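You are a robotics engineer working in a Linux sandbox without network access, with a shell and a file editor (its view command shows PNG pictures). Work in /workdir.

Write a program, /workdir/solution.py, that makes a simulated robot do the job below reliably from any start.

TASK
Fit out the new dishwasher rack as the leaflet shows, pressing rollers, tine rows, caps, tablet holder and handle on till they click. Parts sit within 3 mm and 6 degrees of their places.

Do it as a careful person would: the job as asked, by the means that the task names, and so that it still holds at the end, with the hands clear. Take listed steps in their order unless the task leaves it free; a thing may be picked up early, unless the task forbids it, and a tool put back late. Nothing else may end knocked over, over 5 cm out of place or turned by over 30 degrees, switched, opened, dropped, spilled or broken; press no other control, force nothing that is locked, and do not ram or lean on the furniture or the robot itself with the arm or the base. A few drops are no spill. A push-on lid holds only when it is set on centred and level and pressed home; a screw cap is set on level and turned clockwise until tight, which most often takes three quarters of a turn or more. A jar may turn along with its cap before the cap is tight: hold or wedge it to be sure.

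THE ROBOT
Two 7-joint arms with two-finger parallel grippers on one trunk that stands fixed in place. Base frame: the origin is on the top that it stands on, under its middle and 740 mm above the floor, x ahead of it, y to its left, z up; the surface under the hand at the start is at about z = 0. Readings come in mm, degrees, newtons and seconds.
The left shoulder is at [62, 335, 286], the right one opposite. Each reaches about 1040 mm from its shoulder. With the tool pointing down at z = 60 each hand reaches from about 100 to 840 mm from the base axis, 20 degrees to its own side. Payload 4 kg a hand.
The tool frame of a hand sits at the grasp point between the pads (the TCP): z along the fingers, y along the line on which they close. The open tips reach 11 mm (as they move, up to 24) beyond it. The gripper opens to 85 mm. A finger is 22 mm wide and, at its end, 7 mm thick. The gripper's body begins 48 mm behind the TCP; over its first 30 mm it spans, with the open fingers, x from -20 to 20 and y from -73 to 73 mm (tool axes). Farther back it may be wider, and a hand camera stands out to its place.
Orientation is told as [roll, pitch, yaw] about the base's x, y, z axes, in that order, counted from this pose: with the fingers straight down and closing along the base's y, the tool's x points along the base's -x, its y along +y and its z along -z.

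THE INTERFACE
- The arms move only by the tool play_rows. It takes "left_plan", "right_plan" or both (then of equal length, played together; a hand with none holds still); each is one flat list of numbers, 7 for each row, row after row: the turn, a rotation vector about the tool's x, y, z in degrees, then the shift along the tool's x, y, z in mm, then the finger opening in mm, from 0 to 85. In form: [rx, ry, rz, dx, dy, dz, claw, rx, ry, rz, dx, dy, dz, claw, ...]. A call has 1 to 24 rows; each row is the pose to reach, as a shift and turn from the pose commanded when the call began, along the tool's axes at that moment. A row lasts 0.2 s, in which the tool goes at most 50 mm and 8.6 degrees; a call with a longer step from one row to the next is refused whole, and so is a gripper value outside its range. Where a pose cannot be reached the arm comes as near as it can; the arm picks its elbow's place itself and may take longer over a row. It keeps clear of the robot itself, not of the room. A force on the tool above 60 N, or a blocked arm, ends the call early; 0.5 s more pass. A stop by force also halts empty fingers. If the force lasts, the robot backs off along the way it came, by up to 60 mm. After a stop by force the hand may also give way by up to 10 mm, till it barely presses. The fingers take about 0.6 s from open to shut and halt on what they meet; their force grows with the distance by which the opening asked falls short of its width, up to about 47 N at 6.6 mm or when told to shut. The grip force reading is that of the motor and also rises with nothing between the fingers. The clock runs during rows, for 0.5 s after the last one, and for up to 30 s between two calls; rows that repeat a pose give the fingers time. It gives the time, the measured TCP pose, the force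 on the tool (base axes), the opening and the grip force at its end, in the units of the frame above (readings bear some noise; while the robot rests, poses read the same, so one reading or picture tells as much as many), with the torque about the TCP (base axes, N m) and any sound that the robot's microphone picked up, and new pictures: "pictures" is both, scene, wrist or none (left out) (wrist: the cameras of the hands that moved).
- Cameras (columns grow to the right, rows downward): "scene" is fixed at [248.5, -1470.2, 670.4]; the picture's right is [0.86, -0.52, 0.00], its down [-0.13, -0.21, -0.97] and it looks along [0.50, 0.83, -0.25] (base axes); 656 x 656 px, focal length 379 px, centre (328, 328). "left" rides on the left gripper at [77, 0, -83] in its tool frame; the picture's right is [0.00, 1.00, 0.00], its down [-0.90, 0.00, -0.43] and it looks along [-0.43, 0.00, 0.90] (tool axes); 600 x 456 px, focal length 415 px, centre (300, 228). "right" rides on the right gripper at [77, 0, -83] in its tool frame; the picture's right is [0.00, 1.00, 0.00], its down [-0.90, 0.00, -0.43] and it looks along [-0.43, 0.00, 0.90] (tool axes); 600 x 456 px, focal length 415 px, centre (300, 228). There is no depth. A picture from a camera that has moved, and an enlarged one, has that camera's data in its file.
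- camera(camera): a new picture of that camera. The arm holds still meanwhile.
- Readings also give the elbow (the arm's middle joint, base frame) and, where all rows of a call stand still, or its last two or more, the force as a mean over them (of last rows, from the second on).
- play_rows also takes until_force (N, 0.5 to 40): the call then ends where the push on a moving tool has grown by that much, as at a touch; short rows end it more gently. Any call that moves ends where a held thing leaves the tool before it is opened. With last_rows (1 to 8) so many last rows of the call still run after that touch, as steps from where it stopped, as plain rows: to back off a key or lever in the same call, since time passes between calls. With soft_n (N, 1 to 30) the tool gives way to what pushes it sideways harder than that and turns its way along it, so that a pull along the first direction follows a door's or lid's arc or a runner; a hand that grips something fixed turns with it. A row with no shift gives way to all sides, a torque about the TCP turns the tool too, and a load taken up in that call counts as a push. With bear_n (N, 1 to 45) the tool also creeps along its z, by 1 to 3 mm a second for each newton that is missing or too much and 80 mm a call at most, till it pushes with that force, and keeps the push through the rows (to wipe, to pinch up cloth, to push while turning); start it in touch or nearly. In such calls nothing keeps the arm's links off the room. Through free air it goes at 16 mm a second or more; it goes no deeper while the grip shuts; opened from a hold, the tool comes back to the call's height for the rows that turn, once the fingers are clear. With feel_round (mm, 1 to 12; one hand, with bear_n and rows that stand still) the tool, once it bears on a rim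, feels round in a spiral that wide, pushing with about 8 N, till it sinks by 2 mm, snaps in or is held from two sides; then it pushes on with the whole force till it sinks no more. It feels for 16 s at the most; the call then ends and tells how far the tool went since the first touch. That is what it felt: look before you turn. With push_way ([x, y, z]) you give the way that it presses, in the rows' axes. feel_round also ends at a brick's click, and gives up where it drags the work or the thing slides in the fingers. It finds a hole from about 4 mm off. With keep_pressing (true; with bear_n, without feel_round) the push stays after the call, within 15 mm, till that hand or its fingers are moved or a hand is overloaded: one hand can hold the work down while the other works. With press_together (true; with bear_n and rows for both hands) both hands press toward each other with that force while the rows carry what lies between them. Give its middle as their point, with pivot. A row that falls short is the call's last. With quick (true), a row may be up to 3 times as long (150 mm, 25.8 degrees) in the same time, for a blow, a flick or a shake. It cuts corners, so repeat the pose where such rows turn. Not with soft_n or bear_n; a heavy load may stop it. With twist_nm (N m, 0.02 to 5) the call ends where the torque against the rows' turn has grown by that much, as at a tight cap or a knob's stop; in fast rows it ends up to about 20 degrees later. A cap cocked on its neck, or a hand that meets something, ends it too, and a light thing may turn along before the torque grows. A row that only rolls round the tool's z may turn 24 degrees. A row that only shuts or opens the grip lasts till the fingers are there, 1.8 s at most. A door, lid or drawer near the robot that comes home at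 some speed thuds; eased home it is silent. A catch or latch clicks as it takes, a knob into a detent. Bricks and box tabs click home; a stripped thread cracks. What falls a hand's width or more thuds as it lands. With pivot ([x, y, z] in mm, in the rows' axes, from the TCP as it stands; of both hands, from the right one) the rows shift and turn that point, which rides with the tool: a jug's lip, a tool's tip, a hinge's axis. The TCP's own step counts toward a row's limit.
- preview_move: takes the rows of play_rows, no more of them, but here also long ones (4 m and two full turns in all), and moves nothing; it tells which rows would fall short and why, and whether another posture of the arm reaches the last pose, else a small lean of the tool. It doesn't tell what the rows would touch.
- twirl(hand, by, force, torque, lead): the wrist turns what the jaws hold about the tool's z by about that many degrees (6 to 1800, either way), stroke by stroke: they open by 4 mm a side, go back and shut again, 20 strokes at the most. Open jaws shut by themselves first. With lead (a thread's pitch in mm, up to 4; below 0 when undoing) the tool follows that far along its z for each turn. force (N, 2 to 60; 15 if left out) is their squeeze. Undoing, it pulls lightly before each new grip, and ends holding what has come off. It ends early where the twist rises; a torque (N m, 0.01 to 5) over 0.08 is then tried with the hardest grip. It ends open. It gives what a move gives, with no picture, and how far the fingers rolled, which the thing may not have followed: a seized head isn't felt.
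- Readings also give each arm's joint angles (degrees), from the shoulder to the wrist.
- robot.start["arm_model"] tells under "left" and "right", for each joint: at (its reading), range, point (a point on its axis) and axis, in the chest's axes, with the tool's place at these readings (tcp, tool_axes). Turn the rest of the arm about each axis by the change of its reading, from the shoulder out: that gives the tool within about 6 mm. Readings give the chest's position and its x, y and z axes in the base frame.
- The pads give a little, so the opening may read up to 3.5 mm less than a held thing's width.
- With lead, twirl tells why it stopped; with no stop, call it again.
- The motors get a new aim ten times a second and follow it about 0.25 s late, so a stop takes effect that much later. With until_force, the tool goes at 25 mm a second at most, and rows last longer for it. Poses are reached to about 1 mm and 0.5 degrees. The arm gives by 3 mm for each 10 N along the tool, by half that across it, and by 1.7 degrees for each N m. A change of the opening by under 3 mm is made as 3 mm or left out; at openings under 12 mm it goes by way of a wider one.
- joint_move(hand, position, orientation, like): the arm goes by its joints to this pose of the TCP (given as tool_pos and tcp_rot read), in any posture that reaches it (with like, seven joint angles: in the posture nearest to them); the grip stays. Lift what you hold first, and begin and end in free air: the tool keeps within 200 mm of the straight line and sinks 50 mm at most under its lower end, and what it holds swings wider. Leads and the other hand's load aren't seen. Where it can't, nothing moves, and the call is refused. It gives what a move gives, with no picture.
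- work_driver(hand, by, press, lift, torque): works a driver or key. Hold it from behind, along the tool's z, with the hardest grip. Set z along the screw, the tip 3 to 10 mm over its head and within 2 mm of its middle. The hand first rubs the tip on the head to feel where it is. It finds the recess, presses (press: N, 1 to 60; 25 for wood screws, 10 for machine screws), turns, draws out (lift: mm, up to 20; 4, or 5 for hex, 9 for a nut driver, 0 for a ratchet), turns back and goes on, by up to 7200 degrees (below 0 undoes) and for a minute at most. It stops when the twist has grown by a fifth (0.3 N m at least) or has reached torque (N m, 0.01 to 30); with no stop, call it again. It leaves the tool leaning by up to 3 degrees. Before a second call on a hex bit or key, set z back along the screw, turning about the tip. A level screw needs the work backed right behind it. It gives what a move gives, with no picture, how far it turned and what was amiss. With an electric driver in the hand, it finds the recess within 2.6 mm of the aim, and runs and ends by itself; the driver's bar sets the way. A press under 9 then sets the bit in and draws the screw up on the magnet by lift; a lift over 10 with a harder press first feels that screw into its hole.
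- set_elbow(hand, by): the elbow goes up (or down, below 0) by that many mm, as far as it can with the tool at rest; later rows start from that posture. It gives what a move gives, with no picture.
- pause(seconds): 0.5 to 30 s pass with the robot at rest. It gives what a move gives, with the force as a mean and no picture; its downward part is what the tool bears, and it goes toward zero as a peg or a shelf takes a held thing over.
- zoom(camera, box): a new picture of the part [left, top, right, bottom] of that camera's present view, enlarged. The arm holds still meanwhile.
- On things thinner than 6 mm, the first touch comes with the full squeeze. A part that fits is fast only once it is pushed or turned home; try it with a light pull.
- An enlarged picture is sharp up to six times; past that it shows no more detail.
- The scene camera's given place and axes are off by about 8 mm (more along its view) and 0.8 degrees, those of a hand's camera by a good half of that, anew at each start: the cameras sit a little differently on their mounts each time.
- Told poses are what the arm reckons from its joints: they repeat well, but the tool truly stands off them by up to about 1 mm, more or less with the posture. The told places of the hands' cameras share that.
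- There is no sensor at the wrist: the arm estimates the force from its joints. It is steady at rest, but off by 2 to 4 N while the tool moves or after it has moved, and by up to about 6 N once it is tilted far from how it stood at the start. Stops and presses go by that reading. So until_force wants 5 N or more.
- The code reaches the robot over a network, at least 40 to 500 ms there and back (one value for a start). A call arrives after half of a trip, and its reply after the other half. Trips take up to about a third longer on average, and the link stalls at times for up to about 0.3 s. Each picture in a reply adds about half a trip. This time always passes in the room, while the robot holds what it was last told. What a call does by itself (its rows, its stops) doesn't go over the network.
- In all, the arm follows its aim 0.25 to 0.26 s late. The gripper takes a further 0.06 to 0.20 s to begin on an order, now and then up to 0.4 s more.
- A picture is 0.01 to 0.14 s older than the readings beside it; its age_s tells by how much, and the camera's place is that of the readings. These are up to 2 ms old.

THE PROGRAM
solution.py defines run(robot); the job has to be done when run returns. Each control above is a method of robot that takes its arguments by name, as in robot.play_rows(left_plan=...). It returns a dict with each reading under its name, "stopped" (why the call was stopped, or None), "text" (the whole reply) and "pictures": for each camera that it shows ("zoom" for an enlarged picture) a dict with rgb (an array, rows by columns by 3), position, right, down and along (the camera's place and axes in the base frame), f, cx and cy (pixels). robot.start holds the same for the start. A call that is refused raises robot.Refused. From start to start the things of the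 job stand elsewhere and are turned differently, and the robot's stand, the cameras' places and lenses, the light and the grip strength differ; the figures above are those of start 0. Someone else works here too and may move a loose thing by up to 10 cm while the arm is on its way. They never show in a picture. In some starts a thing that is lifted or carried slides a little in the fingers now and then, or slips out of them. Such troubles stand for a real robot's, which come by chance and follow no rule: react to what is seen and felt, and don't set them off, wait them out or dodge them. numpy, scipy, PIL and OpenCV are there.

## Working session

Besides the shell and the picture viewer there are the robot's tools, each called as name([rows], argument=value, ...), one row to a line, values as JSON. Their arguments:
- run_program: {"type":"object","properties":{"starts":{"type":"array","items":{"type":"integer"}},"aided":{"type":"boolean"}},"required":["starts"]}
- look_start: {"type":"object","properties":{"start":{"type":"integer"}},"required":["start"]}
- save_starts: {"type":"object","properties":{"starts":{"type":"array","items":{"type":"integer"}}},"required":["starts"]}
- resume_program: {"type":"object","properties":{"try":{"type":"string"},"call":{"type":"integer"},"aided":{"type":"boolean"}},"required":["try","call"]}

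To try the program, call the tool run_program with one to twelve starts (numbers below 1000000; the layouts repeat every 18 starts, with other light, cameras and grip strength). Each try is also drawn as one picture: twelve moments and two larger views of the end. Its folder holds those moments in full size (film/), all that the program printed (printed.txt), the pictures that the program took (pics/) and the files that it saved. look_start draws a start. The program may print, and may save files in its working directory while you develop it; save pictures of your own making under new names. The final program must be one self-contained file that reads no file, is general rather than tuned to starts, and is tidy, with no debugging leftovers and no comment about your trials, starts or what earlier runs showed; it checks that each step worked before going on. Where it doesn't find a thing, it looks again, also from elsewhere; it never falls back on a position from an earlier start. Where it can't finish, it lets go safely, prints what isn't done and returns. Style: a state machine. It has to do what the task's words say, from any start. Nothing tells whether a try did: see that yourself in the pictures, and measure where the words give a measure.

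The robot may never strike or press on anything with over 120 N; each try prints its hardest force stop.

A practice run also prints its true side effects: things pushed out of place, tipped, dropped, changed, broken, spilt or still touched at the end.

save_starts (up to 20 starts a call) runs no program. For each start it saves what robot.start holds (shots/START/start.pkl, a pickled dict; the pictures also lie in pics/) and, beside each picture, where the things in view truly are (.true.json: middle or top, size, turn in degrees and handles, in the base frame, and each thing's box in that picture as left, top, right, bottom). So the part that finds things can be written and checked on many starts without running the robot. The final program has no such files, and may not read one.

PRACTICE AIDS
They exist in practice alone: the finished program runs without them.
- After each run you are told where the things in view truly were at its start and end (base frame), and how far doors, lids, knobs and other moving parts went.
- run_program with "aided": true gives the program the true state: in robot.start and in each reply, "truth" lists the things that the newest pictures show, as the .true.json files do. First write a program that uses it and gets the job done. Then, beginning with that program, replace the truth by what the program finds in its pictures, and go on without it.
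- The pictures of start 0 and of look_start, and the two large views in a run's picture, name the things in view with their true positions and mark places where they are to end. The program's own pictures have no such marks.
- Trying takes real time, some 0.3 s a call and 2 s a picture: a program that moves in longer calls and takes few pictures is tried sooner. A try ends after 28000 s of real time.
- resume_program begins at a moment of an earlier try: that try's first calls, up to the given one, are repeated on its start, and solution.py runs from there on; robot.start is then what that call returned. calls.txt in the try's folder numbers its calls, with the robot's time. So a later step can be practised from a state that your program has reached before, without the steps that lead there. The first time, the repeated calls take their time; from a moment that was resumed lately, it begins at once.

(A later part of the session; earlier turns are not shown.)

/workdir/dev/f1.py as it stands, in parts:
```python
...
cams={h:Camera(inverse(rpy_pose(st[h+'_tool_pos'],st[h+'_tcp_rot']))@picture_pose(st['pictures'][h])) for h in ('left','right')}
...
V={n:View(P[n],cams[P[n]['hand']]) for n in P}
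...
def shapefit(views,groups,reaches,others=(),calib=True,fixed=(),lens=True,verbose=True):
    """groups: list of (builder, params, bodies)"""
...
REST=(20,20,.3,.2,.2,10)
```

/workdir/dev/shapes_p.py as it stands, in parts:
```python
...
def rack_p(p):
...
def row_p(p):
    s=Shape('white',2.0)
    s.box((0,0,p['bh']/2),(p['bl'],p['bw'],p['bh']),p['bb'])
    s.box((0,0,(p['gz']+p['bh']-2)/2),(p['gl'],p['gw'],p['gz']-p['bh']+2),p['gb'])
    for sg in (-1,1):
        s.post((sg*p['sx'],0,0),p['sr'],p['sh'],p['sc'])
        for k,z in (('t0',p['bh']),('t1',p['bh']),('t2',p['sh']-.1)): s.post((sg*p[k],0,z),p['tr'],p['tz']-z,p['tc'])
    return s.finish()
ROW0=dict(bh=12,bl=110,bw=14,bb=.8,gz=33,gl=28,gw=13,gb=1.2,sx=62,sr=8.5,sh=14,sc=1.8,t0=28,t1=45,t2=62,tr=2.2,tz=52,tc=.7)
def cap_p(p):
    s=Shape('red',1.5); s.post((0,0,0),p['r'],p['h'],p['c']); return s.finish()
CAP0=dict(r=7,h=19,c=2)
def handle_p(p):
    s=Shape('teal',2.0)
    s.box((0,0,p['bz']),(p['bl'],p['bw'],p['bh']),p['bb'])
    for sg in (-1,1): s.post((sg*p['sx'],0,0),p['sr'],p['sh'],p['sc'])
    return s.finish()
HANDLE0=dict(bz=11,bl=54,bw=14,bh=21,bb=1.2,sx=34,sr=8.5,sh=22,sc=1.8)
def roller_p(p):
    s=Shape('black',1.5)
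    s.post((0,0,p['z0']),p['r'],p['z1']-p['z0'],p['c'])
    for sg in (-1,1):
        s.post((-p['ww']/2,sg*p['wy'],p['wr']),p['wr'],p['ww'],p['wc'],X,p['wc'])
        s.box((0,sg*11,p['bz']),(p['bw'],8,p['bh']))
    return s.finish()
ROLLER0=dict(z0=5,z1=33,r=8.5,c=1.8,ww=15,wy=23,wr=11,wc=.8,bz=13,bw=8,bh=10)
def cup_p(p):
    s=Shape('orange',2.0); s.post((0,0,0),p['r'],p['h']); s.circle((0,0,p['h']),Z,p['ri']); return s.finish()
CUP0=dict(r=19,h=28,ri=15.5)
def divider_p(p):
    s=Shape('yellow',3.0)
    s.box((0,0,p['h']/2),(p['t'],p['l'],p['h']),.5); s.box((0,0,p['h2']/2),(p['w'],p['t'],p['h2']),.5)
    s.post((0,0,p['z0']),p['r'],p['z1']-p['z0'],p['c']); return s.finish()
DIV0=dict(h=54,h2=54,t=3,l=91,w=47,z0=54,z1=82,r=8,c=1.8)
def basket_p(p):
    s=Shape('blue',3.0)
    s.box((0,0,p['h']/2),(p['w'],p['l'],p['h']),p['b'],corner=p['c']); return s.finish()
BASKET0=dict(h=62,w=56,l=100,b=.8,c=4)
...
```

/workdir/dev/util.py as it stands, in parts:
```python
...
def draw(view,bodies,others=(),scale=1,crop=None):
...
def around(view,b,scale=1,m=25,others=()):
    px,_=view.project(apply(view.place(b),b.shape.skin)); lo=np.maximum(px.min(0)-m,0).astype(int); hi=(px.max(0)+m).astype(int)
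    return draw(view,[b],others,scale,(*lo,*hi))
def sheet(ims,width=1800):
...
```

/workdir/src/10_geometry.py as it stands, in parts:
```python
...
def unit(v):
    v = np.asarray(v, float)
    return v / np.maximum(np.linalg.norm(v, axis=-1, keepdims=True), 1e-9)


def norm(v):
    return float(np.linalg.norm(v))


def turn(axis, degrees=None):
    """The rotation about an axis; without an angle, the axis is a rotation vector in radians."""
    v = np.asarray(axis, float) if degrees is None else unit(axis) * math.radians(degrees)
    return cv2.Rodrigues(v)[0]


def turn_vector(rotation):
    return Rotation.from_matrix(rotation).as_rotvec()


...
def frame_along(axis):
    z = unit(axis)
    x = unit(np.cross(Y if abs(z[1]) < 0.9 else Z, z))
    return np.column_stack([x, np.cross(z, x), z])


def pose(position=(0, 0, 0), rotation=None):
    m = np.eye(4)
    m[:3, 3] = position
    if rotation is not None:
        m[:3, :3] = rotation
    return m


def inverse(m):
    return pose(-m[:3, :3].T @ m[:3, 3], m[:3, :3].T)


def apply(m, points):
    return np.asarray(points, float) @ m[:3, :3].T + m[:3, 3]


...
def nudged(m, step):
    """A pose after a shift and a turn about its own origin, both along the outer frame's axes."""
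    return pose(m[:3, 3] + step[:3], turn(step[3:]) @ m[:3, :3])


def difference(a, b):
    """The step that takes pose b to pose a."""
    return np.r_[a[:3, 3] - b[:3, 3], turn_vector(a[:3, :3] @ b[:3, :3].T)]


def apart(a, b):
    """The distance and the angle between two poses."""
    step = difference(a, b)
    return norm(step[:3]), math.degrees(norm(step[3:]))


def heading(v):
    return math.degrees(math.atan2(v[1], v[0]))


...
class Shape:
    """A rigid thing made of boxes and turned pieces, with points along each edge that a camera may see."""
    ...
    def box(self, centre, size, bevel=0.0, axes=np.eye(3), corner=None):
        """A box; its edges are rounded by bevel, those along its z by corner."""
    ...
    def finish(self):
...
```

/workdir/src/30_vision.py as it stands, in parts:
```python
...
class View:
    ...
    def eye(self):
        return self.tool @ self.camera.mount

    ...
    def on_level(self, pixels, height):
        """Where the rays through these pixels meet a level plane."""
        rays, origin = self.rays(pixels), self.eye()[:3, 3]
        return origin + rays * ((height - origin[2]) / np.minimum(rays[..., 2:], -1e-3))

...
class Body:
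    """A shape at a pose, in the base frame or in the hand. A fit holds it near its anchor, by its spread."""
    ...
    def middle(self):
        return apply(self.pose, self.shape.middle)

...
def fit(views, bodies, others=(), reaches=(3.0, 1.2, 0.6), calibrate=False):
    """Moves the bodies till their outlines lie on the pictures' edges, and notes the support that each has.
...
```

View /tmp/a.png

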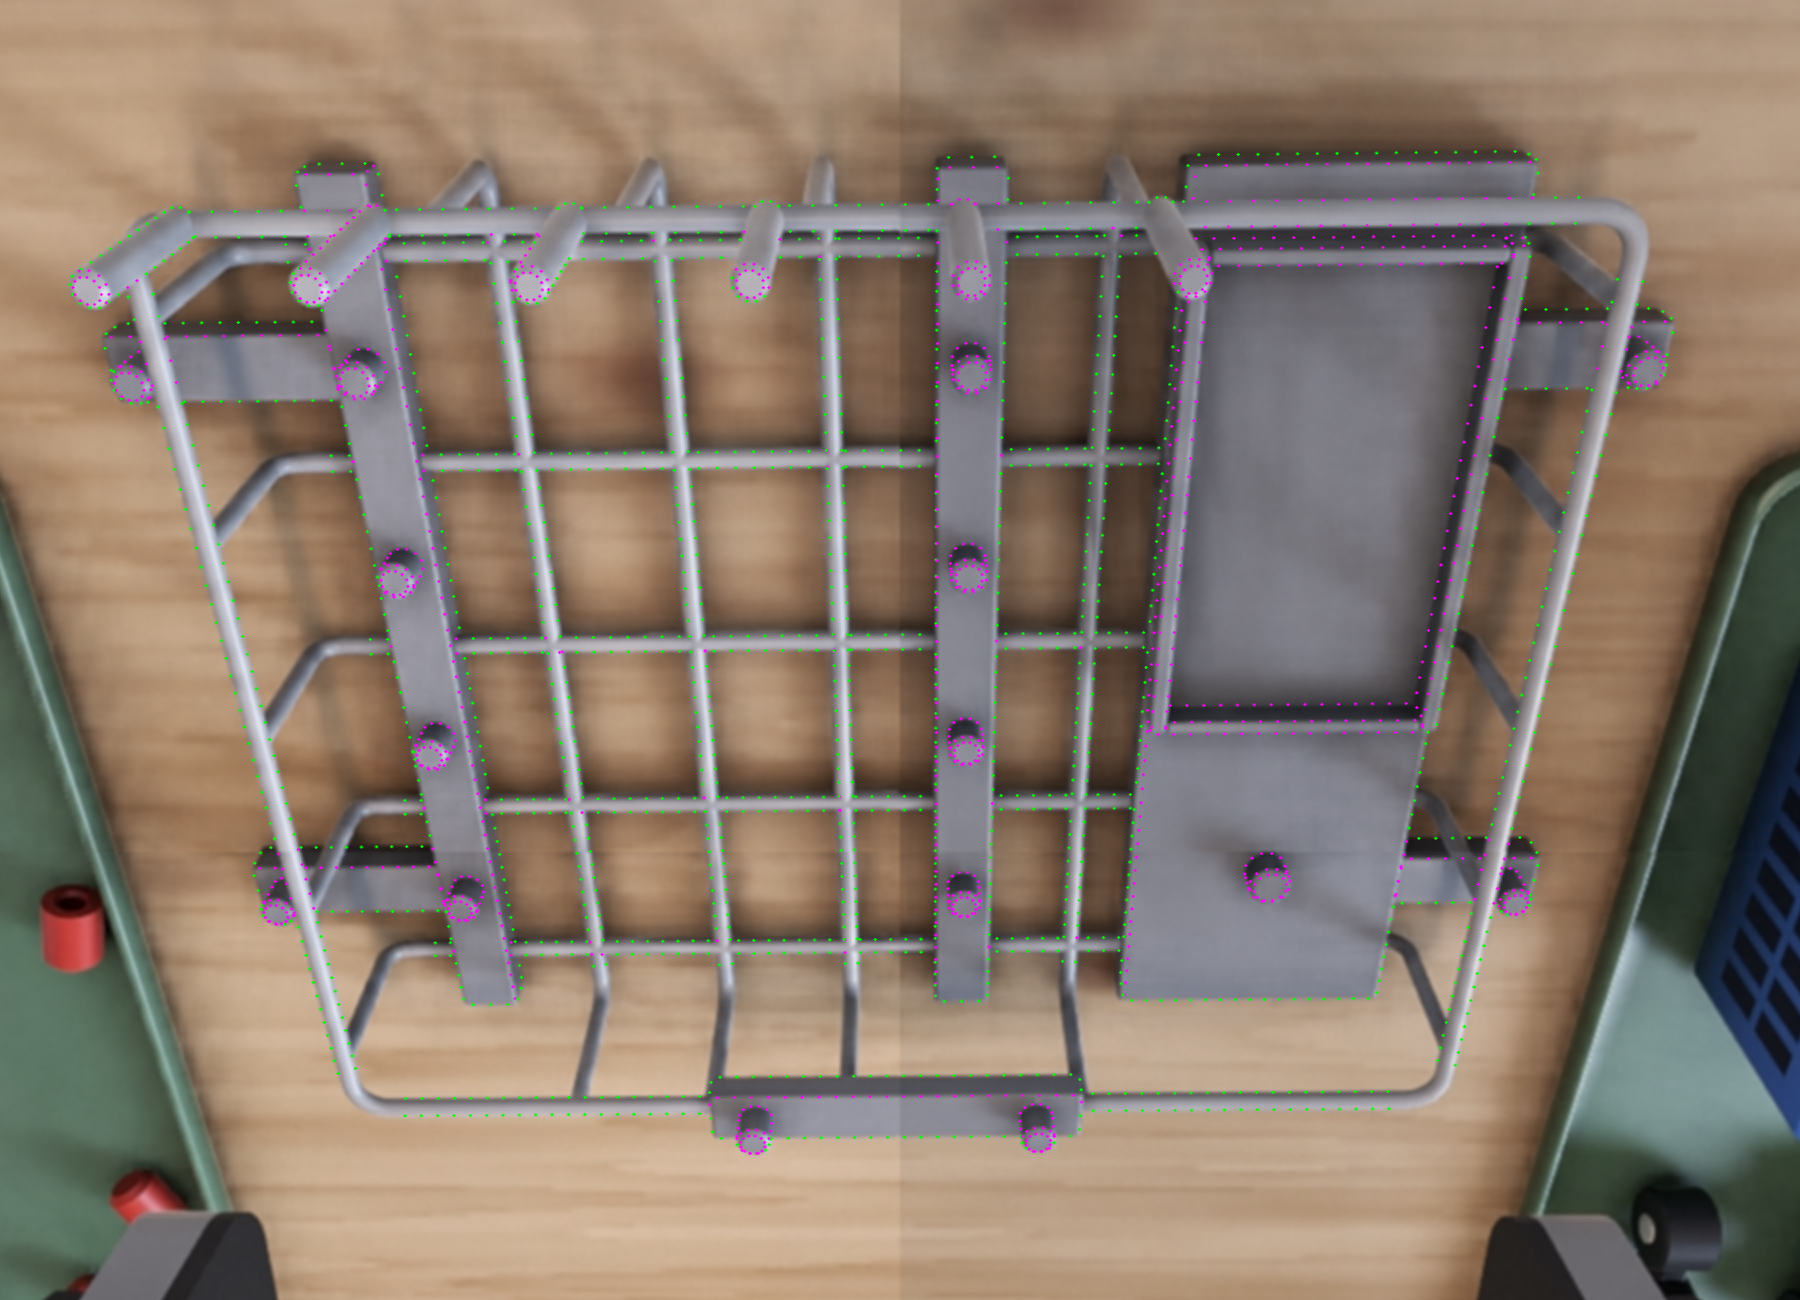

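```bash
cd /workdir && cat >> dev/shapes_p.py <<'EOF'
def finger_p(p):
    s=Shape('dark',2.0)
    for sg in (-1,1):
        s.box((0,sg*(p['y']+p['t']/2),p['tip']-p['l']/2),(p['w'],p['t'],p['l']),p['b'])
    return s.finish()
FING0=dict(y=42.6,t=7,tip=11,l=37.5,w=22,b=.3)
EOF
cat > dev/f3.py <<'EOF'
exec(open('/workdir/dev/f1.py').read())
p,rp,m=pickle.load(open('/tmp/rack.pkl','rb')); cams['left'].mount=m
p.update(tx0=-107,tx1=17,tpitch=44,ry=66,rx=152,gp=34,wp=44,hp=34,hx=0,railz=10,oz=10,pz=10,tz=19,rz=20,bz=18,kz=18,hz=52,hpz=61,wz=6,wz2=6)
rack=Body('rack',rack_p(p),rp,(20,20,.01,.01,.01,10))
L=lambda c,yaw,h,off=(0,0,0),R=np.eye(3): pose(np.array(c,float)-turn(Z,yaw)@R@np.array(off,float),turn(Z,yaw)@R)
rol=[Body('r',roller_p(ROLLER0),L(c,45,0),REST) for c in ((764,410,4),(802,449,4),(841,488,4))]
bas=Body('b',basket_p(BASKET0),L((663,529,4),45,0),REST); div=Body('d',divider_p(DIV0),L((722,589,4),45,0),REST)
c=V[7].on_level(np.array([635,549]),32); print(c)
cup=Body('c',cup_p(CUP0),pose((c[0],c[1],4)),REST)
views=[V[n] for n in range(10)]
G=[(rack_p,p,[rack]),(roller_p,dict(ROLLER0),rol),(basket_p,dict(BASKET0),[bas]),(divider_p,dict(DIV0),[div]),(cup_p,dict(CUP0),[cup])]
shapefit(views,G,(3,2,2,1.2,1,.7),fixed=('ch','gch','tx0','tx1','tpitch','ry','rx','gp','wp','hp','hx'),lens=False)
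for b in rol+[bas,div,cup]: print(b.pose[:3,3],heading(b.pose[:,0]))
pickle.dump((p,rack.pose,cams['left'].mount),open('/tmp/rack2.pkl','wb'))
ims=[around(V[9],rol[0],2),around(V[8],rol[0],2),around(V[7],div,2),around(V[7],cup,2),around(V[6],bas,1)]
# right hand
row=[Body('t',row_p(ROW0),L(c,45,0),REST) for c in ((371,-10,4),(334,26,4),(298,63,4))]
row.append(Body('t',row_p(ROW0),L((260,126,12.5),-124,0,(0,0,26),turn(X,90)),(20,20,1,5,5,10)))
han=Body('h',handle_p(HANDLE0),L((167,130,12.5),-143,0,(0,0,11),turn(X,90)),REST)
views=[V[n] for n in range(10,15)]
def lying(c,flip):
    a=unit(np.r_[c[1]-c[0]]); return pose(c[0],frame_along(a))
cp=[]
for uv0,uv1 in (((263,67),(234,24)),((412,103),(434,150)),((364,211),(380,254)),((376,466),(381,428)),((441,507),(447,545))):
    a,b=V[10].on_level(np.array([uv0,uv1]),7 if uv0[0]<300 else 11); m=(a+b)/2; u=unit(b-a)
    cp.append(Body('c',cap_p(CAP0),pose(m-u*9.5,frame_along(u)),REST))
G=[(row_p,dict(ROW0),row),(handle_p,dict(HANDLE0),[han])]
shapefit(views,G[:1],(8,5,3),fixed=list(ROW0),lens=False)
fit(views,[han]+cp,row,(6,4,2))
G.append((cap_p,dict(CAP0),cp))
shapefit(views,G,(2,2,1.2,1,.7),lens=False)
for b in row+[han]+cp: print(b.middle(),heading(b.pose[:,0]),b.pose[:3,2])
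ims+=[around(V[11],row[1],2),around(V[13],han,2),around(V[13],row[3],1),around(V[10],han,2)]+[around(V[14],c,2) for c in cp]
cv2.imwrite('/tmp/a.png',sheet(ims))
for h,n in (('left',0),('right',10)):
    v=V[n]; v.fingers=[]
    fb=Body('f',finger_p(FING0),np.eye(4),(2,2,2,.01,.01,.01),in_hand=True)
    shapefit([v],[(finger_p,dict(FING0),[fb])],(3,2,1,.7),calib=False,lens=False,verbose=False,fixed=('tip',)); print(fb.pose[:3,3])
    cv2.imwrite(f'/tmp/f{h}.png',draw(v,[fb],crop=(0,580,1200,912)))
cv2.imwrite('/tmp/b.png',np.vstack([cv2.imread(f'/tmp/f{h}.png') for h in cams]))
EOF
python3 dev/f3.py
```

```text
[755.9  655.23  32.  ]
3 sup 0.77 lens [0. 0.] mount [ 2.34  1.56  1.25 -0.05  0.33 -0.38]
2 sup 0.78 lens [0. 0.] mount [ 2.47  1.54  1.34 -0.06  0.31 -0.37]
2 sup 0.78 lens [0. 0.] mount [ 2.17  1.54  1.18 -0.06  0.32 -0.32]
1.2 sup 0.78 lens [0. 0.] mount [ 2.24  1.44  1.2  -0.08  0.32 -0.34]
1 sup 0.78 lens [0. 0.] mount [ 2.25  1.4   1.23 -0.09  0.32 -0.34]
0.7 sup 0.78 lens [0. 0.] mount [ 2.24  1.42  1.16 -0.08  0.32 -0.34]
rack_p tx0=-107.00 tx1=17.00 railz=9.34 railw=13.55 raill=207.33 tpitch=44.00 tr=3.89 tz=18.63 ch=1.00 ry=66.00 px=92.80 pw=65.84 ox=159.63 oz=9.34 ow=13.55 rx=152.00 rr=3.87 rz=19.59 pz=9.70 pl=207.22 bx=91.85 by=-61.88 br=5.00 bz=17.66? kz=17.38 kx=91.99 ky=35.92 kw=58.72 kl=101.86 kt=3.21 hx=0.00 hy=-104.92 hz=51.49 ht=7.37? hl=89.54? hw=13.48 hp=34.00 hr=3.94 hpz=60.57 mx=131.97 my=103.93 mz=47.85 mr=2.08 gx=-121.98 gp=34.00 gy=103.97 gr=2.91 gz=87.71 gch=0.80 wp=44.00 wz=5.57 wz2=5.49 wr=1.66 w0=-77.59 w1=-44.60 w2=-11.64 w3=45.21
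roller_p z0=6.94 z1=32.51 r=8.45 c=1.98 ww=14.16 wy=21.94 wr=11.83 wc=-0.00 bz=13.37 bw=6.60 bh=9.20
basket_p h=63.35? w=53.79 l=98.91 b=7.30? c=13.34
divider_p h=54.78 h2=54.74 t=2.95 l=90.71 w=46.86 z0=53.29 z1=81.82 r=8.00 c=2.00
cup_p r=18.87 h=27.50 ri=15.63
[763.36 410.13   3.82] 45.06405137830575
[802.14 448.83   4.02] 44.77121191905796
[840.94 487.56   4.12] 44.58176924174811
[663.74 529.18   3.82] 44.64266214170982
[722.47 588.18   3.83] 44.988650899024265
[757.65 655.87   3.83] 0.03550828945345423
8 sup 0.36 lens [0. 0.] mount [ 0.38  3.12 -4.21 -0.02  0.55 -0.4 ]
5 sup 0.50 lens [0. 0.] mount [ 1.2   1.95 -3.79 -0.43  0.33 -0.27]
3 sup 0.54 lens [0. 0.] mount [ 1.17  1.82 -2.67 -0.54  0.26 -0.27]
row_p bh=12.00 bl=110.00 bw=14.00 bb=0.80 gz=33.00 gl=28.00 gw=13.00 gb=1.20 sx=62.00 sr=8.50 sh=14.00 sc=1.80 t0=28.00 t1=45.00 t2=62.00 tr=2.20 tz=52.00 tc=0.70
2 sup 0.88 lens [0. 0.] mount [ 1.19  2.75 -1.49 -0.52  0.12 -0.02]
2 sup 0.91 lens [0. 0.] mount [ 1.31  2.79 -1.32 -0.53  0.09  0.01]
1.2 sup 0.92 lens [0. 0.] mount [ 1.31  2.78 -1.34 -0.53  0.09  0.  ]
1 sup 0.92 lens [0. 0.] mount [ 1.28  2.8  -1.28 -0.53  0.09 -0.  ]
0.7 sup 0.93 lens [0. 0.] mount [ 1.28  2.79 -1.22 -0.53  0.09 -0.  ]
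row_p bh=13.16 bl=112.25? bw=14.13 bb=2.27 gz=35.48 gl=25.94 gw=12.18 gb=1.20 sx=62.02 sr=8.54 sh=15.15 sc=2.04 t0=26.01 t1=44.00 t2=62.01 tr=2.26 tz=52.13 tc=1.08
handle_p bz=10.12 bl=55.89 bw=11.92 bh=20.13 bb=0.59 sx=34.13 sr=8.50 sh=22.24 sc=2.04
cap_p r=6.91 h=19.02 c=1.96
[371.61 -10.54  30.01] 44.95255821321092 [-0. -0.  1.]
[334.86  26.26  30.01] 44.93555978904197 [-0. -0.  1.]
[298.11  63.1   29.94] 44.942473564747445 [-0.  0.  1.]
[260.11 126.5   12.44] -123.89900230099818 [-0.83  0.56 -0.  ]
[167.32 130.63  12.54] -142.82739948076403 [-0.6   0.8   0.01]
[522.06  96.22   7.13] 3.2118644104835856 [ 1.   -0.07  0.  ]
[447.97  68.01  10.96] 175.02205060150982 [-0.98  0.18 -0.  ]
[435.55 117.54  11.19] -17.70310096994793 [-0.93  0.37  0.  ]
[369.76 192.21  11.05] 118.28296869470914 [ 0.5  -0.87 -0.  ]
[317.9  201.82  10.86] -34.93183453707417 [-0.8  0.6  0. ]
finger_p y=42.36? t=4.92? tip=11.00 l=38.89? w=24.01? b=0.04?
[ 1.77  0.01 -0.08]
finger_p y=42.18? t=5.18? tip=11.00 l=39.34? w=24.42? b=0.54?
[ 1.88  0.05 -0.45]
```

View /tmp/a.png

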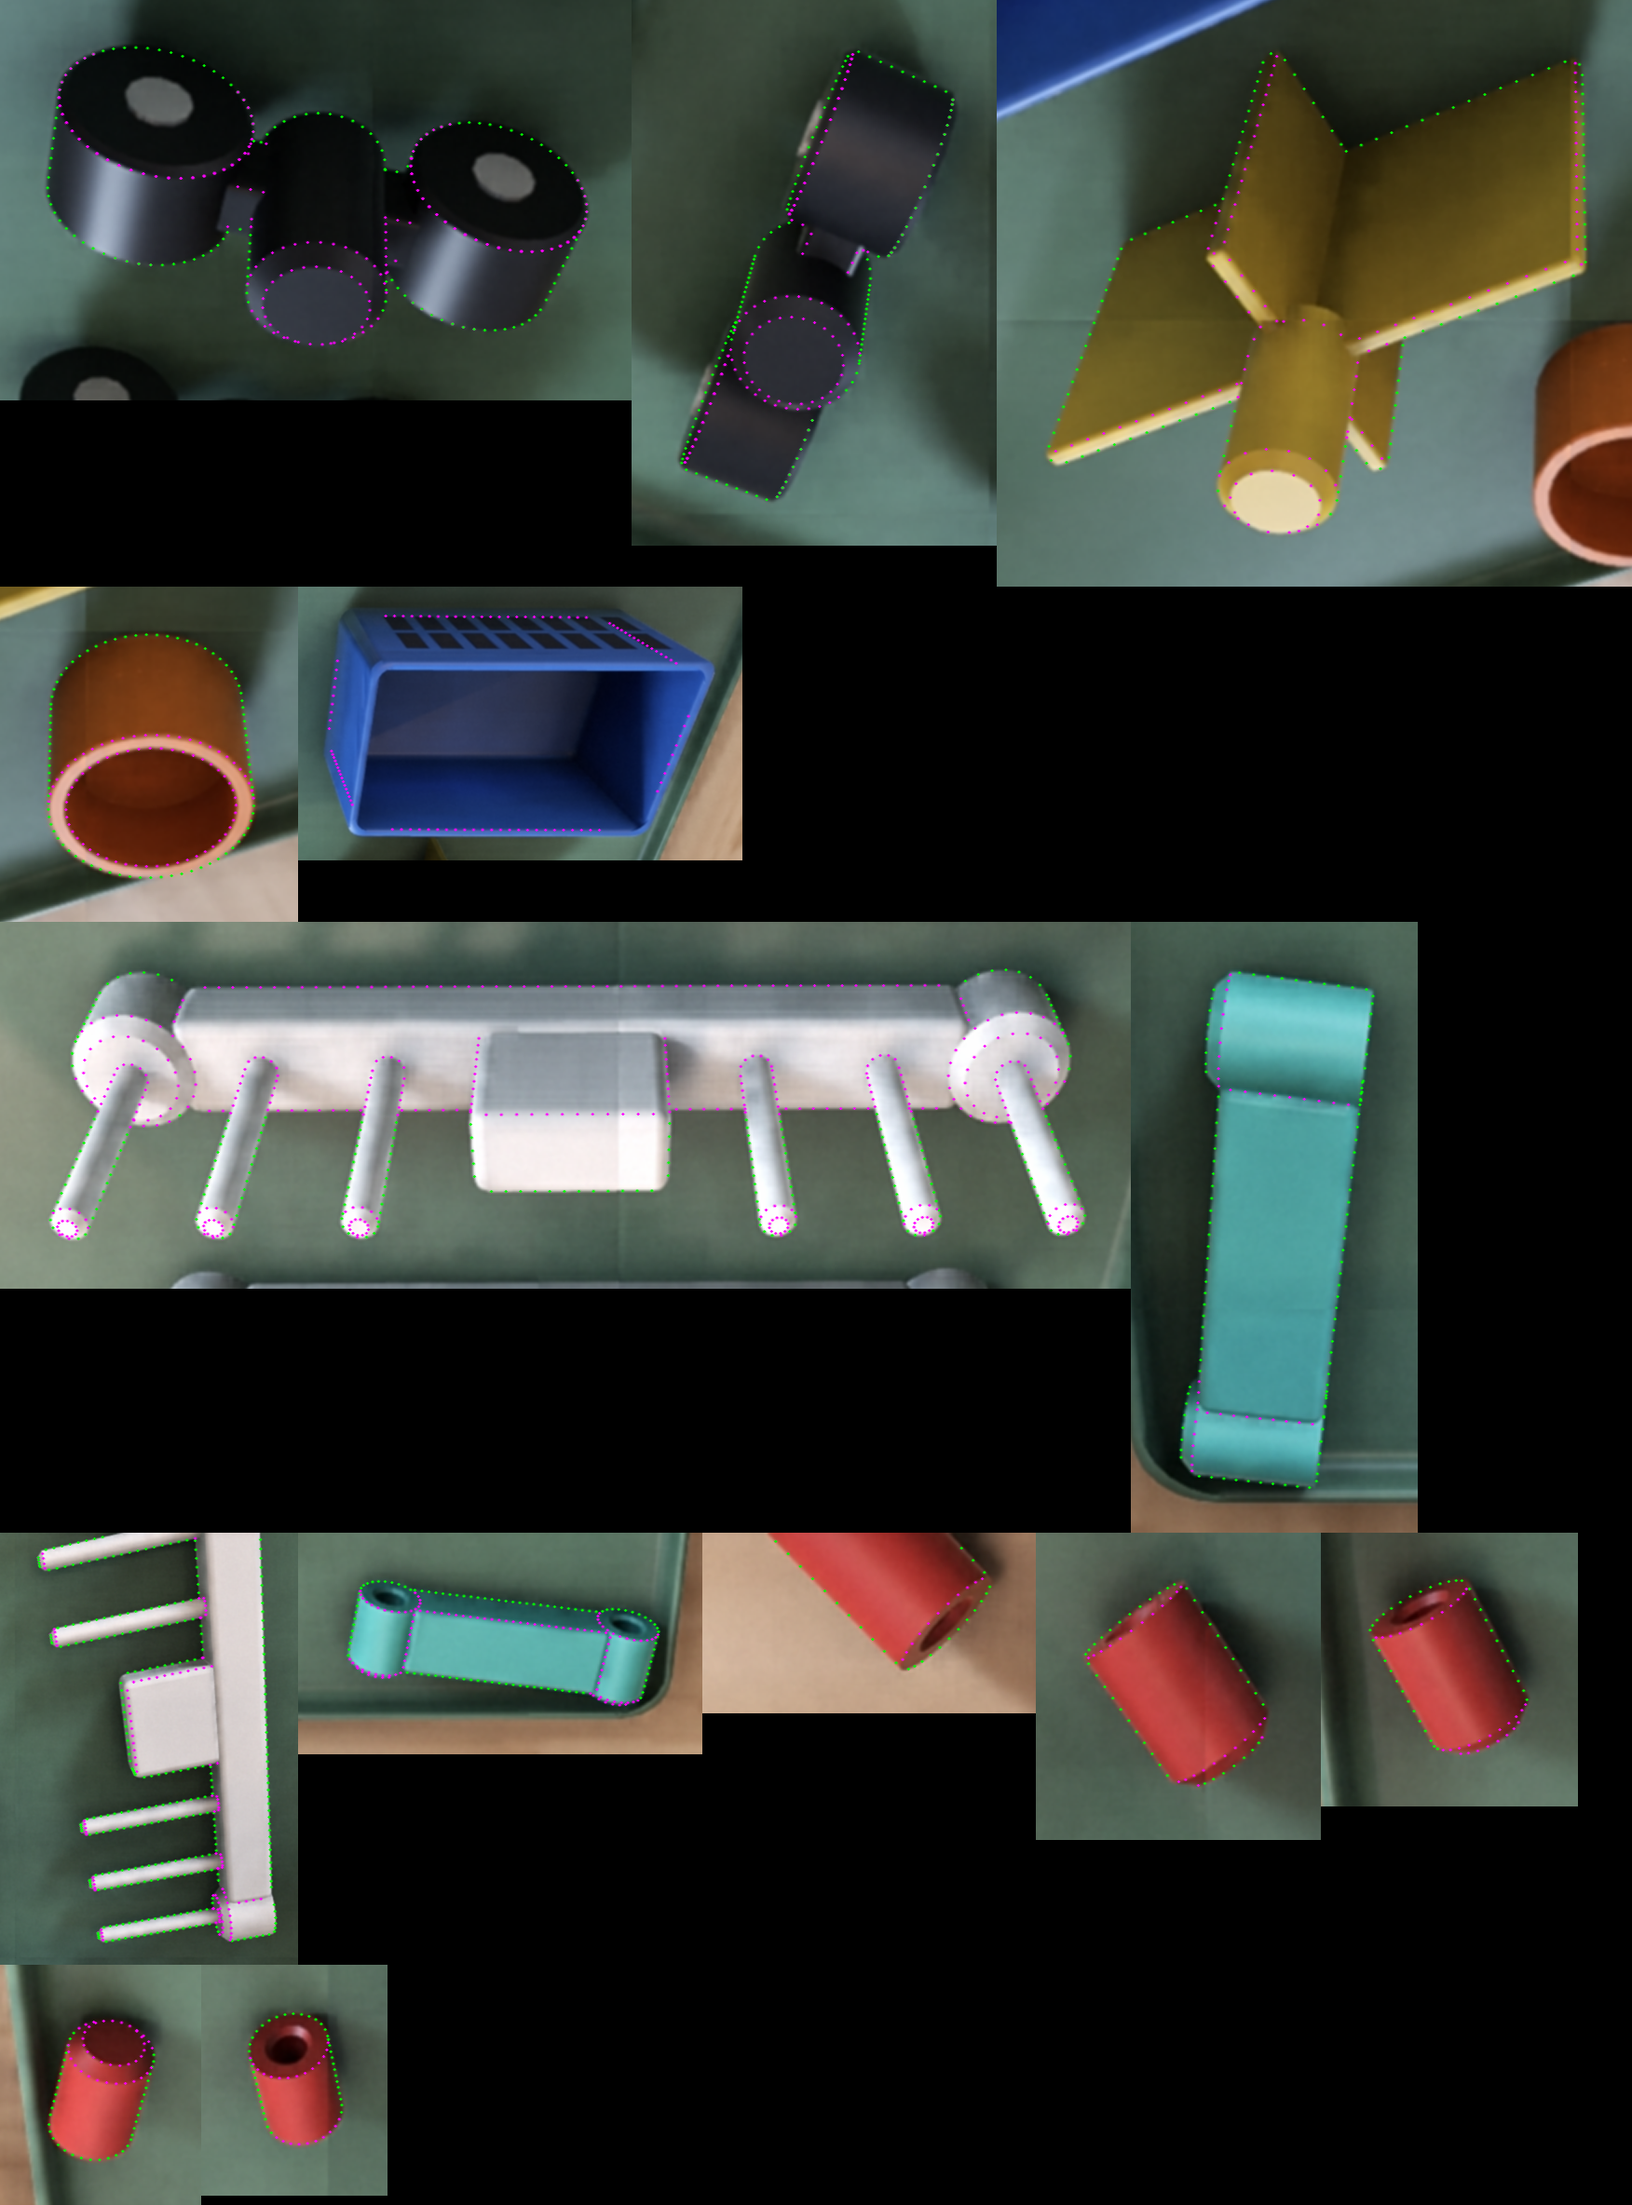

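View /tmp/b.png

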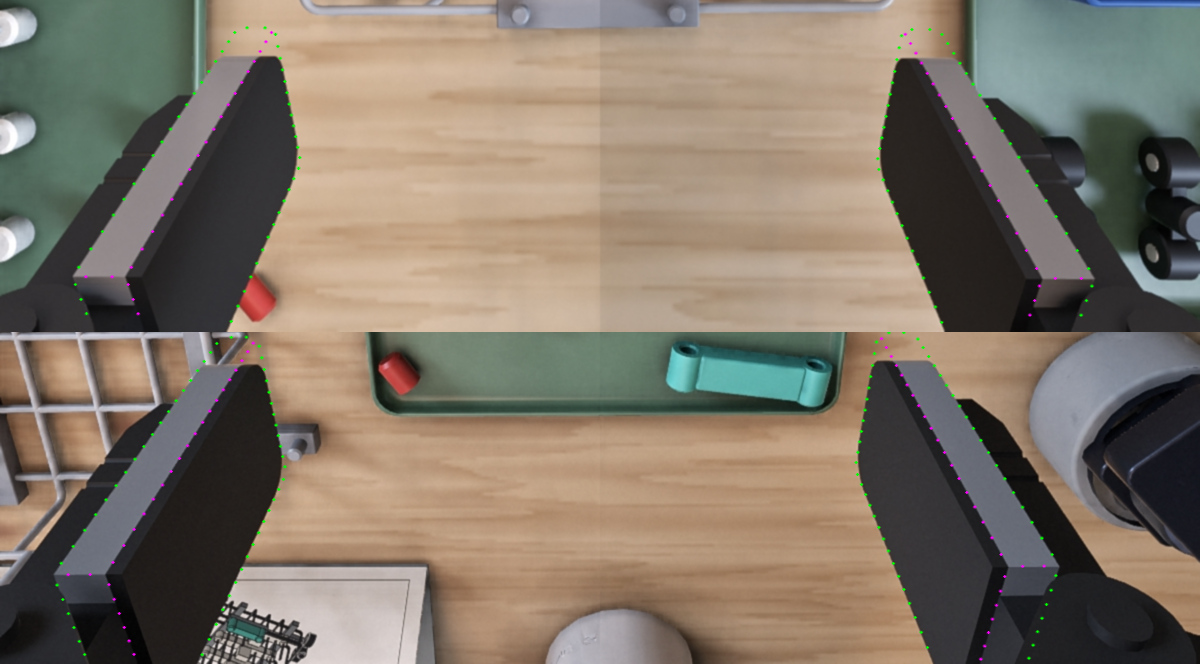

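```bash
cd /workdir && cat > dev/arm0.py <<'EOF'
import pickle
np.set_printoptions(precision=2,suppress=True,linewidth=170)
DOWN=np.diag([-1.,1,-1])
def rpy_pose(p,rpy): return pose(p,Rotation.from_euler('xyz',rpy,degrees=True).as_matrix()@DOWN)
def between(a,b,f):
    d=difference(b,a); return nudged(a,d*f)
class Arm:
    def __init__(s,robot,name):
        s.robot,s.name=robot,name; s.read(robot.start); s.aim=s.tool; s.gap=min(85.,s.width)
    def read(s,r):
        s.r=r; n=s.name; s.tool=rpy_pose(r[n+'_tool_pos'],r[n+'_tcp_rot']); s.width=r[n+'_finger_gap']; s.force=np.array(r[n+'_wrist_force']); s.q=np.array(r[n+'_joint angles'])
    def log(s,tag):
        r=s.r;n=s.name
        extra={k:v for k,v in r.items() if not k.startswith(('left_','right_','chest','text','pictures','truth','t','left joints','right joints')) and v is not None}
        print(tag,'t',r['t'],'p',s.tool[:3,3],'err',difference(s.tool,s.aim)*[1,1,1,57.3,57.3,57.3],'F',s.force,'T',r.get(n+'_torque'),'gap',s.width,r[n+'_grip_force'],extra or '')
    def play(s,poses,gap=None,**kw):
        if gap is not None: s.gap=gap
        while poses:
            chunk,poses=poses[:24],poses[24:]; rows=[]
            for p in chunk:
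                m=inverse(s.aim)@p; rows+=[*np.degrees(turn_vector(m[:3,:3])),*m[:3,3],s.gap]
            r=s.robot.play_rows(**{s.name+'_plan':[float(v) for v in rows]},**kw); s.read(r); s.aim=chunk[-1]
            if r['stopped'] or any('out of reach' in k for k in r): s.log('STOP'); s.aim=s.tool; break
        return r
    def line(s,p,gap=None,step=45.,rstep=8.,**kw):
        d,a=apart(p,s.aim); n=max(1,math.ceil(max(d/step,a/rstep)))
        return s.play([between(s.aim,p,(i+1)/n) for i in range(n)],gap,**kw)
    def grip(s,gap): return s.play([s.aim],gap)
    def ik(s,m):
        sg=1 if s.name=='left' else -1
        w=m[:3,3]-309.5*m[:3,2]-[60,330*sg,285.7]; az=heading(w); d=norm(w); a,b=420.8,314.4
        c=(d*d-a*a-b*b)/(2*a*b)
        if abs(c)>1: return None
        q4=math.acos(c); q2=math.atan2(math.hypot(w[0],w[1]),w[2])-math.atan2(b*math.sin(q4),a+b*c)
        W=(turn(Z,az)@turn(Y*(q2+q4))).T@m[:3,:3]@np.diag([-1.,-1,1])
        q5,q6,q7=Rotation.from_matrix(W).as_euler('ZYZ',degrees=True)
        if abs(q5)>100: q5,q6,q7=(q5+360)%360-180,-q6,(q7+360)%360-180
        return np.array([-az*sg,math.degrees(q2),0,math.degrees(q4),q5*sg,q6,q7*sg])
    def fk(s,q):
        sg=1 if s.name=='left' else -1
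        R=turn(Z,-q[0]*sg)@turn(Y,q[1]); p=np.array([60,330*sg,285.7])+420.8*R[:,2]
        R=R@turn(Z,q[2]*sg)@turn(Y,q[3]); p=p+314.4*R[:,2]
        R=R@turn(Z,q[4]*sg)@turn(Y,q[5])@turn(Z,q[6]*sg)
        return pose(p+309.5*R[:,2],R@np.diag([-1.,-1,1]))
    def travel(s,m,gap=None):
        a,b=s.ik(s.aim),s.ik(m)
        if abs(a[6]-s.q[6])>180: a[6]+=360*np.sign(s.q[6])
        n=2
        while True:
            P=[s.fk(a+(b-a)*i/n) for i in range(n+1)]
            if all(apart(x,y)[0]<48 and apart(x,y)[1]<8.3 for x,y in zip(P,P[1:])): break
            n+=1
        r=s.play(P[1:],gap); print('travel',b.round(),s.q.round(),difference(s.tool,m)*[1,1,1,57.3,57.3,57.3],r['t']); return r
    def shot(s,name,box=None,cam=None):
        cam=cam or s.name
        r=s.robot.zoom(camera=cam,box=box) if box else s.robot.camera(camera=cam)
        p=dict(r['pictures']['zoom' if box else cam]); p['reply']={k:v for k,v in r.items() if k!='pictures'}
        cv2.imwrite(name+'.png',p['rgb'][...,::-1]); pickle.dump(p,open(name+'.pkl','wb')); return p
def down(p,yaw,tilt=0): return pose(p,turn(Z,yaw)@turn(Y,-tilt)@DOWN)
def lookat(target,dist,yaw,tilt):
    R=turn(Z,yaw)@turn(Y,25.5-tilt)@DOWN
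    return pose(np.array(target,float)-R@np.array([-.4307,0,.9025])*dist-R@np.array([77.,0,-83]),R)
def truth(r,name=None):
    t=r.get('truth'); t=t['things'] if isinstance(t,dict) else t
    return [(x['name'],x['centre'],x['yaw'],x['tilt']) for x in t or [] if name is None or name in x['name']]
EOF
cat > dev/e1.py <<'EOF'
def run(robot):
    L=Arm(robot,'left'); R=Arm(robot,'right')
    R.travel(lookat((480,250,250),420,90+8,80))
    for yaw in (-90,-180):
        L.travel(down((480,250,170),yaw))
        for g in (85,60,40,20,0):
            L.grip(g); L.log('g'); R.shot(f'r{yaw}_{g}',[170,100,430,298])
            if yaw==-90: p=L.shot(f'l{g}'); print(p['reply'].keys())
        R.shot(f'r{yaw}')
    R.travel(down((450,-330,300),-90))
    rack=pose((459.85,395.56,0),turn(Z,45.68))
    L.travel(down((371.6,-10.5,120),-135),32)
    L.line(down((371.6,-10.5,42),-135),step=25); L.log('at')
    L.grip(0); L.log('closed')
    L.line(down((371.6,-10.5,120),-135),step=25); L.log('up'); L.shot('held')
    seat=apply(rack,(-45,-66,10))
    L.travel(down(seat+[0,0,120],-134.32)); 
    L.line(down(seat+[0,0,38+14],-134.32),step=25); L.log('hover'); L.shot('hover')
    for h in (10,8,6,4,3,2,1,0,-1,-2,-3,-4,-5,-6,-7,-8):
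        L.line(down(seat+[0,0,38+h],-134.32)); L.log('h%d'%h)
        if L.force[2]>45: break
    p=L.shot('pressed'); print(truth(p['reply'],'tine'))
    L.line(down(seat+[0,0,38],-134.32)); L.grip(32); L.line(down(seat+[0,0,100],-134.32)); p=L.shot('done'); print(truth(p['reply']))
EOF
cat src/10_geometry.py dev/arm0.py dev/e1.py > solution.py
```

```text
(no output)
```

run_program(starts=[0], aided=true)

```text
start 0: the program ran to its end; ended at 60 s after 61 calls; force stops 0; side effects: none; picture: runs/009_start0/film.png
truly, at the start (base frame, mm): wire rack frame middle [461.0, 394.0, 44.0], turned 46.0 degrees; cutlery holder middle [663.0, 529.0, 35.0], turned 45.0 degrees; cutlery divider middle [722.0, 589.0, 45.0], turned 45.0 degrees; tine row middle [371.0, -10.0, 30.0], turned 45.0 degrees; tine row middle [334.0, 26.0, 30.0], turned 45.0 degrees; tine row middle [298.0, 63.0, 30.0], turned 45.0 degrees; tine row middle [260.0, 126.0, 12.0], turned -124.0 degrees; rack handle middle [167.0, 130.0, 13.0], turned -143.0 degrees; roller clip middle [764.0, 410.0, 21.0], turned 45.0 degrees; roller clip middle [802.0, 449.0, 21.0], turned 45.0 degrees; roller clip middle [841.0, 488.0, 21.0], turned 45.0 degrees; roller clip middle [945.0, 568.0, 9.0], turned -127.0 degrees; prong cap middle [435.0, 118.0, 11.0], turned 173.0 degrees; prong cap middle [298.0, 260.0, 11.0], turned -29.0 degrees; prong cap middle [447.0, 68.0, 11.0], turned -172.0 degrees; prong cap middle [522.0, 96.0, 7.0], turned -4.0 degrees
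truly, at the end (base frame, mm): wire rack frame middle [461.0, 394.0, 44.0], turned 46.0 degrees; cutlery holder middle [663.0, 529.0, 35.0], turned 45.0 degrees; cutlery divider middle [722.0, 589.0, 45.0], turned 45.0 degrees; tine row middle [476.0, 317.0, 36.0], turned 46.0 degrees; tine row middle [334.0, 26.0, 30.0], turned 45.0 degrees; tine row middle [298.0, 63.0, 30.0], turned 45.0 degrees; tine row middle [260.0, 126.0, 12.0], turned -124.0 degrees; rack handle middle [167.0, 130.0, 13.0], turned -143.0 degrees; roller clip middle [764.0, 410.0, 21.0], turned 45.0 degrees; roller clip middle [802.0, 449.0, 21.0], turned 45.0 degrees; roller clip middle [841.0, 488.0, 21.0], turned 45.0 degrees; roller clip middle [945.0, 568.0, 9.0], turned -127.0 degrees; prong cap middle [522.0, 96.0, 7.0], turned -4.0 degrees; prong cap middle [367.0, 191.0, 11.0], turned -150.0 degrees; parts tray middle [311.0, 92.0, 6.0], turned 45.0 degrees; leaflet middle [282.0, 568.0, 133.0], turned 45.0 degrees
] err [ 0.17 -0.15 -0.2   0.07 -0.21  0.02] F [0.3 2.3 0.8] T [-0.41, 0.14, 0.21] gap 12.0 46.7 
h2 t 49.0 p [476.  317.   49.4] err [ 0.37 -0.25 -0.6   0.07 -0.21  0.02] F [1.4 1.5 1.3] T [-0.47, 0.41, 0.04] gap 12.0 47.1 
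h1 t 49.8 p [476.1 317.   48.6] err [ 0.47 -0.25 -0.4   0.   -0.14  0.02] F [-0.8  0.8  1.3] T [-0.39, 0.07, 0.06] gap 12.0 46.7 
h0 t 50.6 p [476.2 317.   48.5] err [ 0.57 -0.25  0.5  -0.   -0.    0.02] F [-0.8  1.1  2.9] T [-0.41, 0.14, 0.04] gap 12.0 46.9 
h-1 t 51.4 p [476.2 317.   48.4] err [ 0.57 -0.25  1.4  -0.   -0.    0.02] F [-0.9  1.1  3.7] T [-0.4, 0.16, 0.09] gap 12.0 46.5 
h-2 t 52.2 p [476.2 317.   48.3] err [ 0.57 -0.25  2.3  -0.   -0.    0.02] F [-1.3  1.2  5.8] T [-0.42, 0.19, 0.06] gap 12.0 47.0 
h-3 t 53.0 p [476.4 317.1  48.3] err [ 0.77 -0.15  3.3  -0.   -0.    0.02] F [-1.8  1.3  8. ] T [-0.42, 0.24, 0.07] gap 12.0 46.9 
h-4 t 53.8 p [476.4 317.1  48.2] err [ 0.77 -0.15  4.2  -0.   -0.    0.02] F [-2.6  1.2 10.3] T [-0.42, 0.26, 0.06] gap 12.0 46.8 
h-5 t 54.5 p [476.4 317.1  48.2] err [ 0.77 -0.15  5.2  -0.   -0.    0.02] F [-3.3  1.2 12.5] T [-0.36, 0.24, 0.08] gap 12.0 46.7 
h-6 t 55.3 p [476.3 317.5  47.2] err [ 0.67  0.25  5.2  -0.   -0.    0.02] F [-4.6  1.3 12.5] T [-0.37, 0.09, 0.04] gap 12.0 46.4 {'heard': 'snap'}
h-7 t 56.1 p [476.3 317.5  47.2] err [ 0.67  0.25  6.2  -0.   -0.    0.02] F [-4.8  1.1 14.3] T [-0.39, 0.11, 0.05] gap 12.0 46.4 
h-8 t 56.9 p [476.3 317.5  47.2] err [ 0.67  0.25  7.2  -0.   -0.    0.02] F [-5.4  1.1 16.5] T [-0.36, 0.12, 0.05] gap 12.0 46.7 
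[('tine row', [476.0, 317.0, 36.0], 46.0, 0), ('tine row', [334.0, 26.0, 30.0], 45.0, 0), ('tine row', [298.0, 63.0, 30.0], 45.0, 0), ('tine row', [260.0, 126.0, 12.0], -124.0, 90)]
[('wire rack frame', [461.0, 394.0, 44.0], 46.0, 0), ('cutlery holder', [663.0, 529.0, 35.0], 45.0, 0), ('cutlery divider', [722.0, 589.0, 45.0], 45.0, 0), ('tine row', [476.0, 317.0, 36.0], 46.0, 0), ('tine row', [334.0, 26.0, 30.0], 45.0, 0), ('tine row', [298.0, 63.0, 30.0], 45.0, 0), ('tine row', [260.0, 126.0, 12.0], -124.0, 90), ('rack handle', [167.0, 130.0, 13.0], -143.0, 90), ('roller clip', [764.0, 410.0, 21.0], 45.0, 0), ('roller clip', [802.0, 449.0, 21.0], 45.0, 0), ('roller clip', [841.0, 488.0, 21.0], 45.0, 0), ('roller clip', [945.0, 568.0, 9.0], -127.0, 90), ('prong cap', [299.0, 261.0, 11.0], 79.0, 90), ('prong cap', [522.0, 96.0, 7.0], -4.0, 90), ('prong cap', [367.0, 191.0, 11.0], -150.0, 90), ('prong cap', [318.0, 203.0, 11.0], 54.0, 90)]
```

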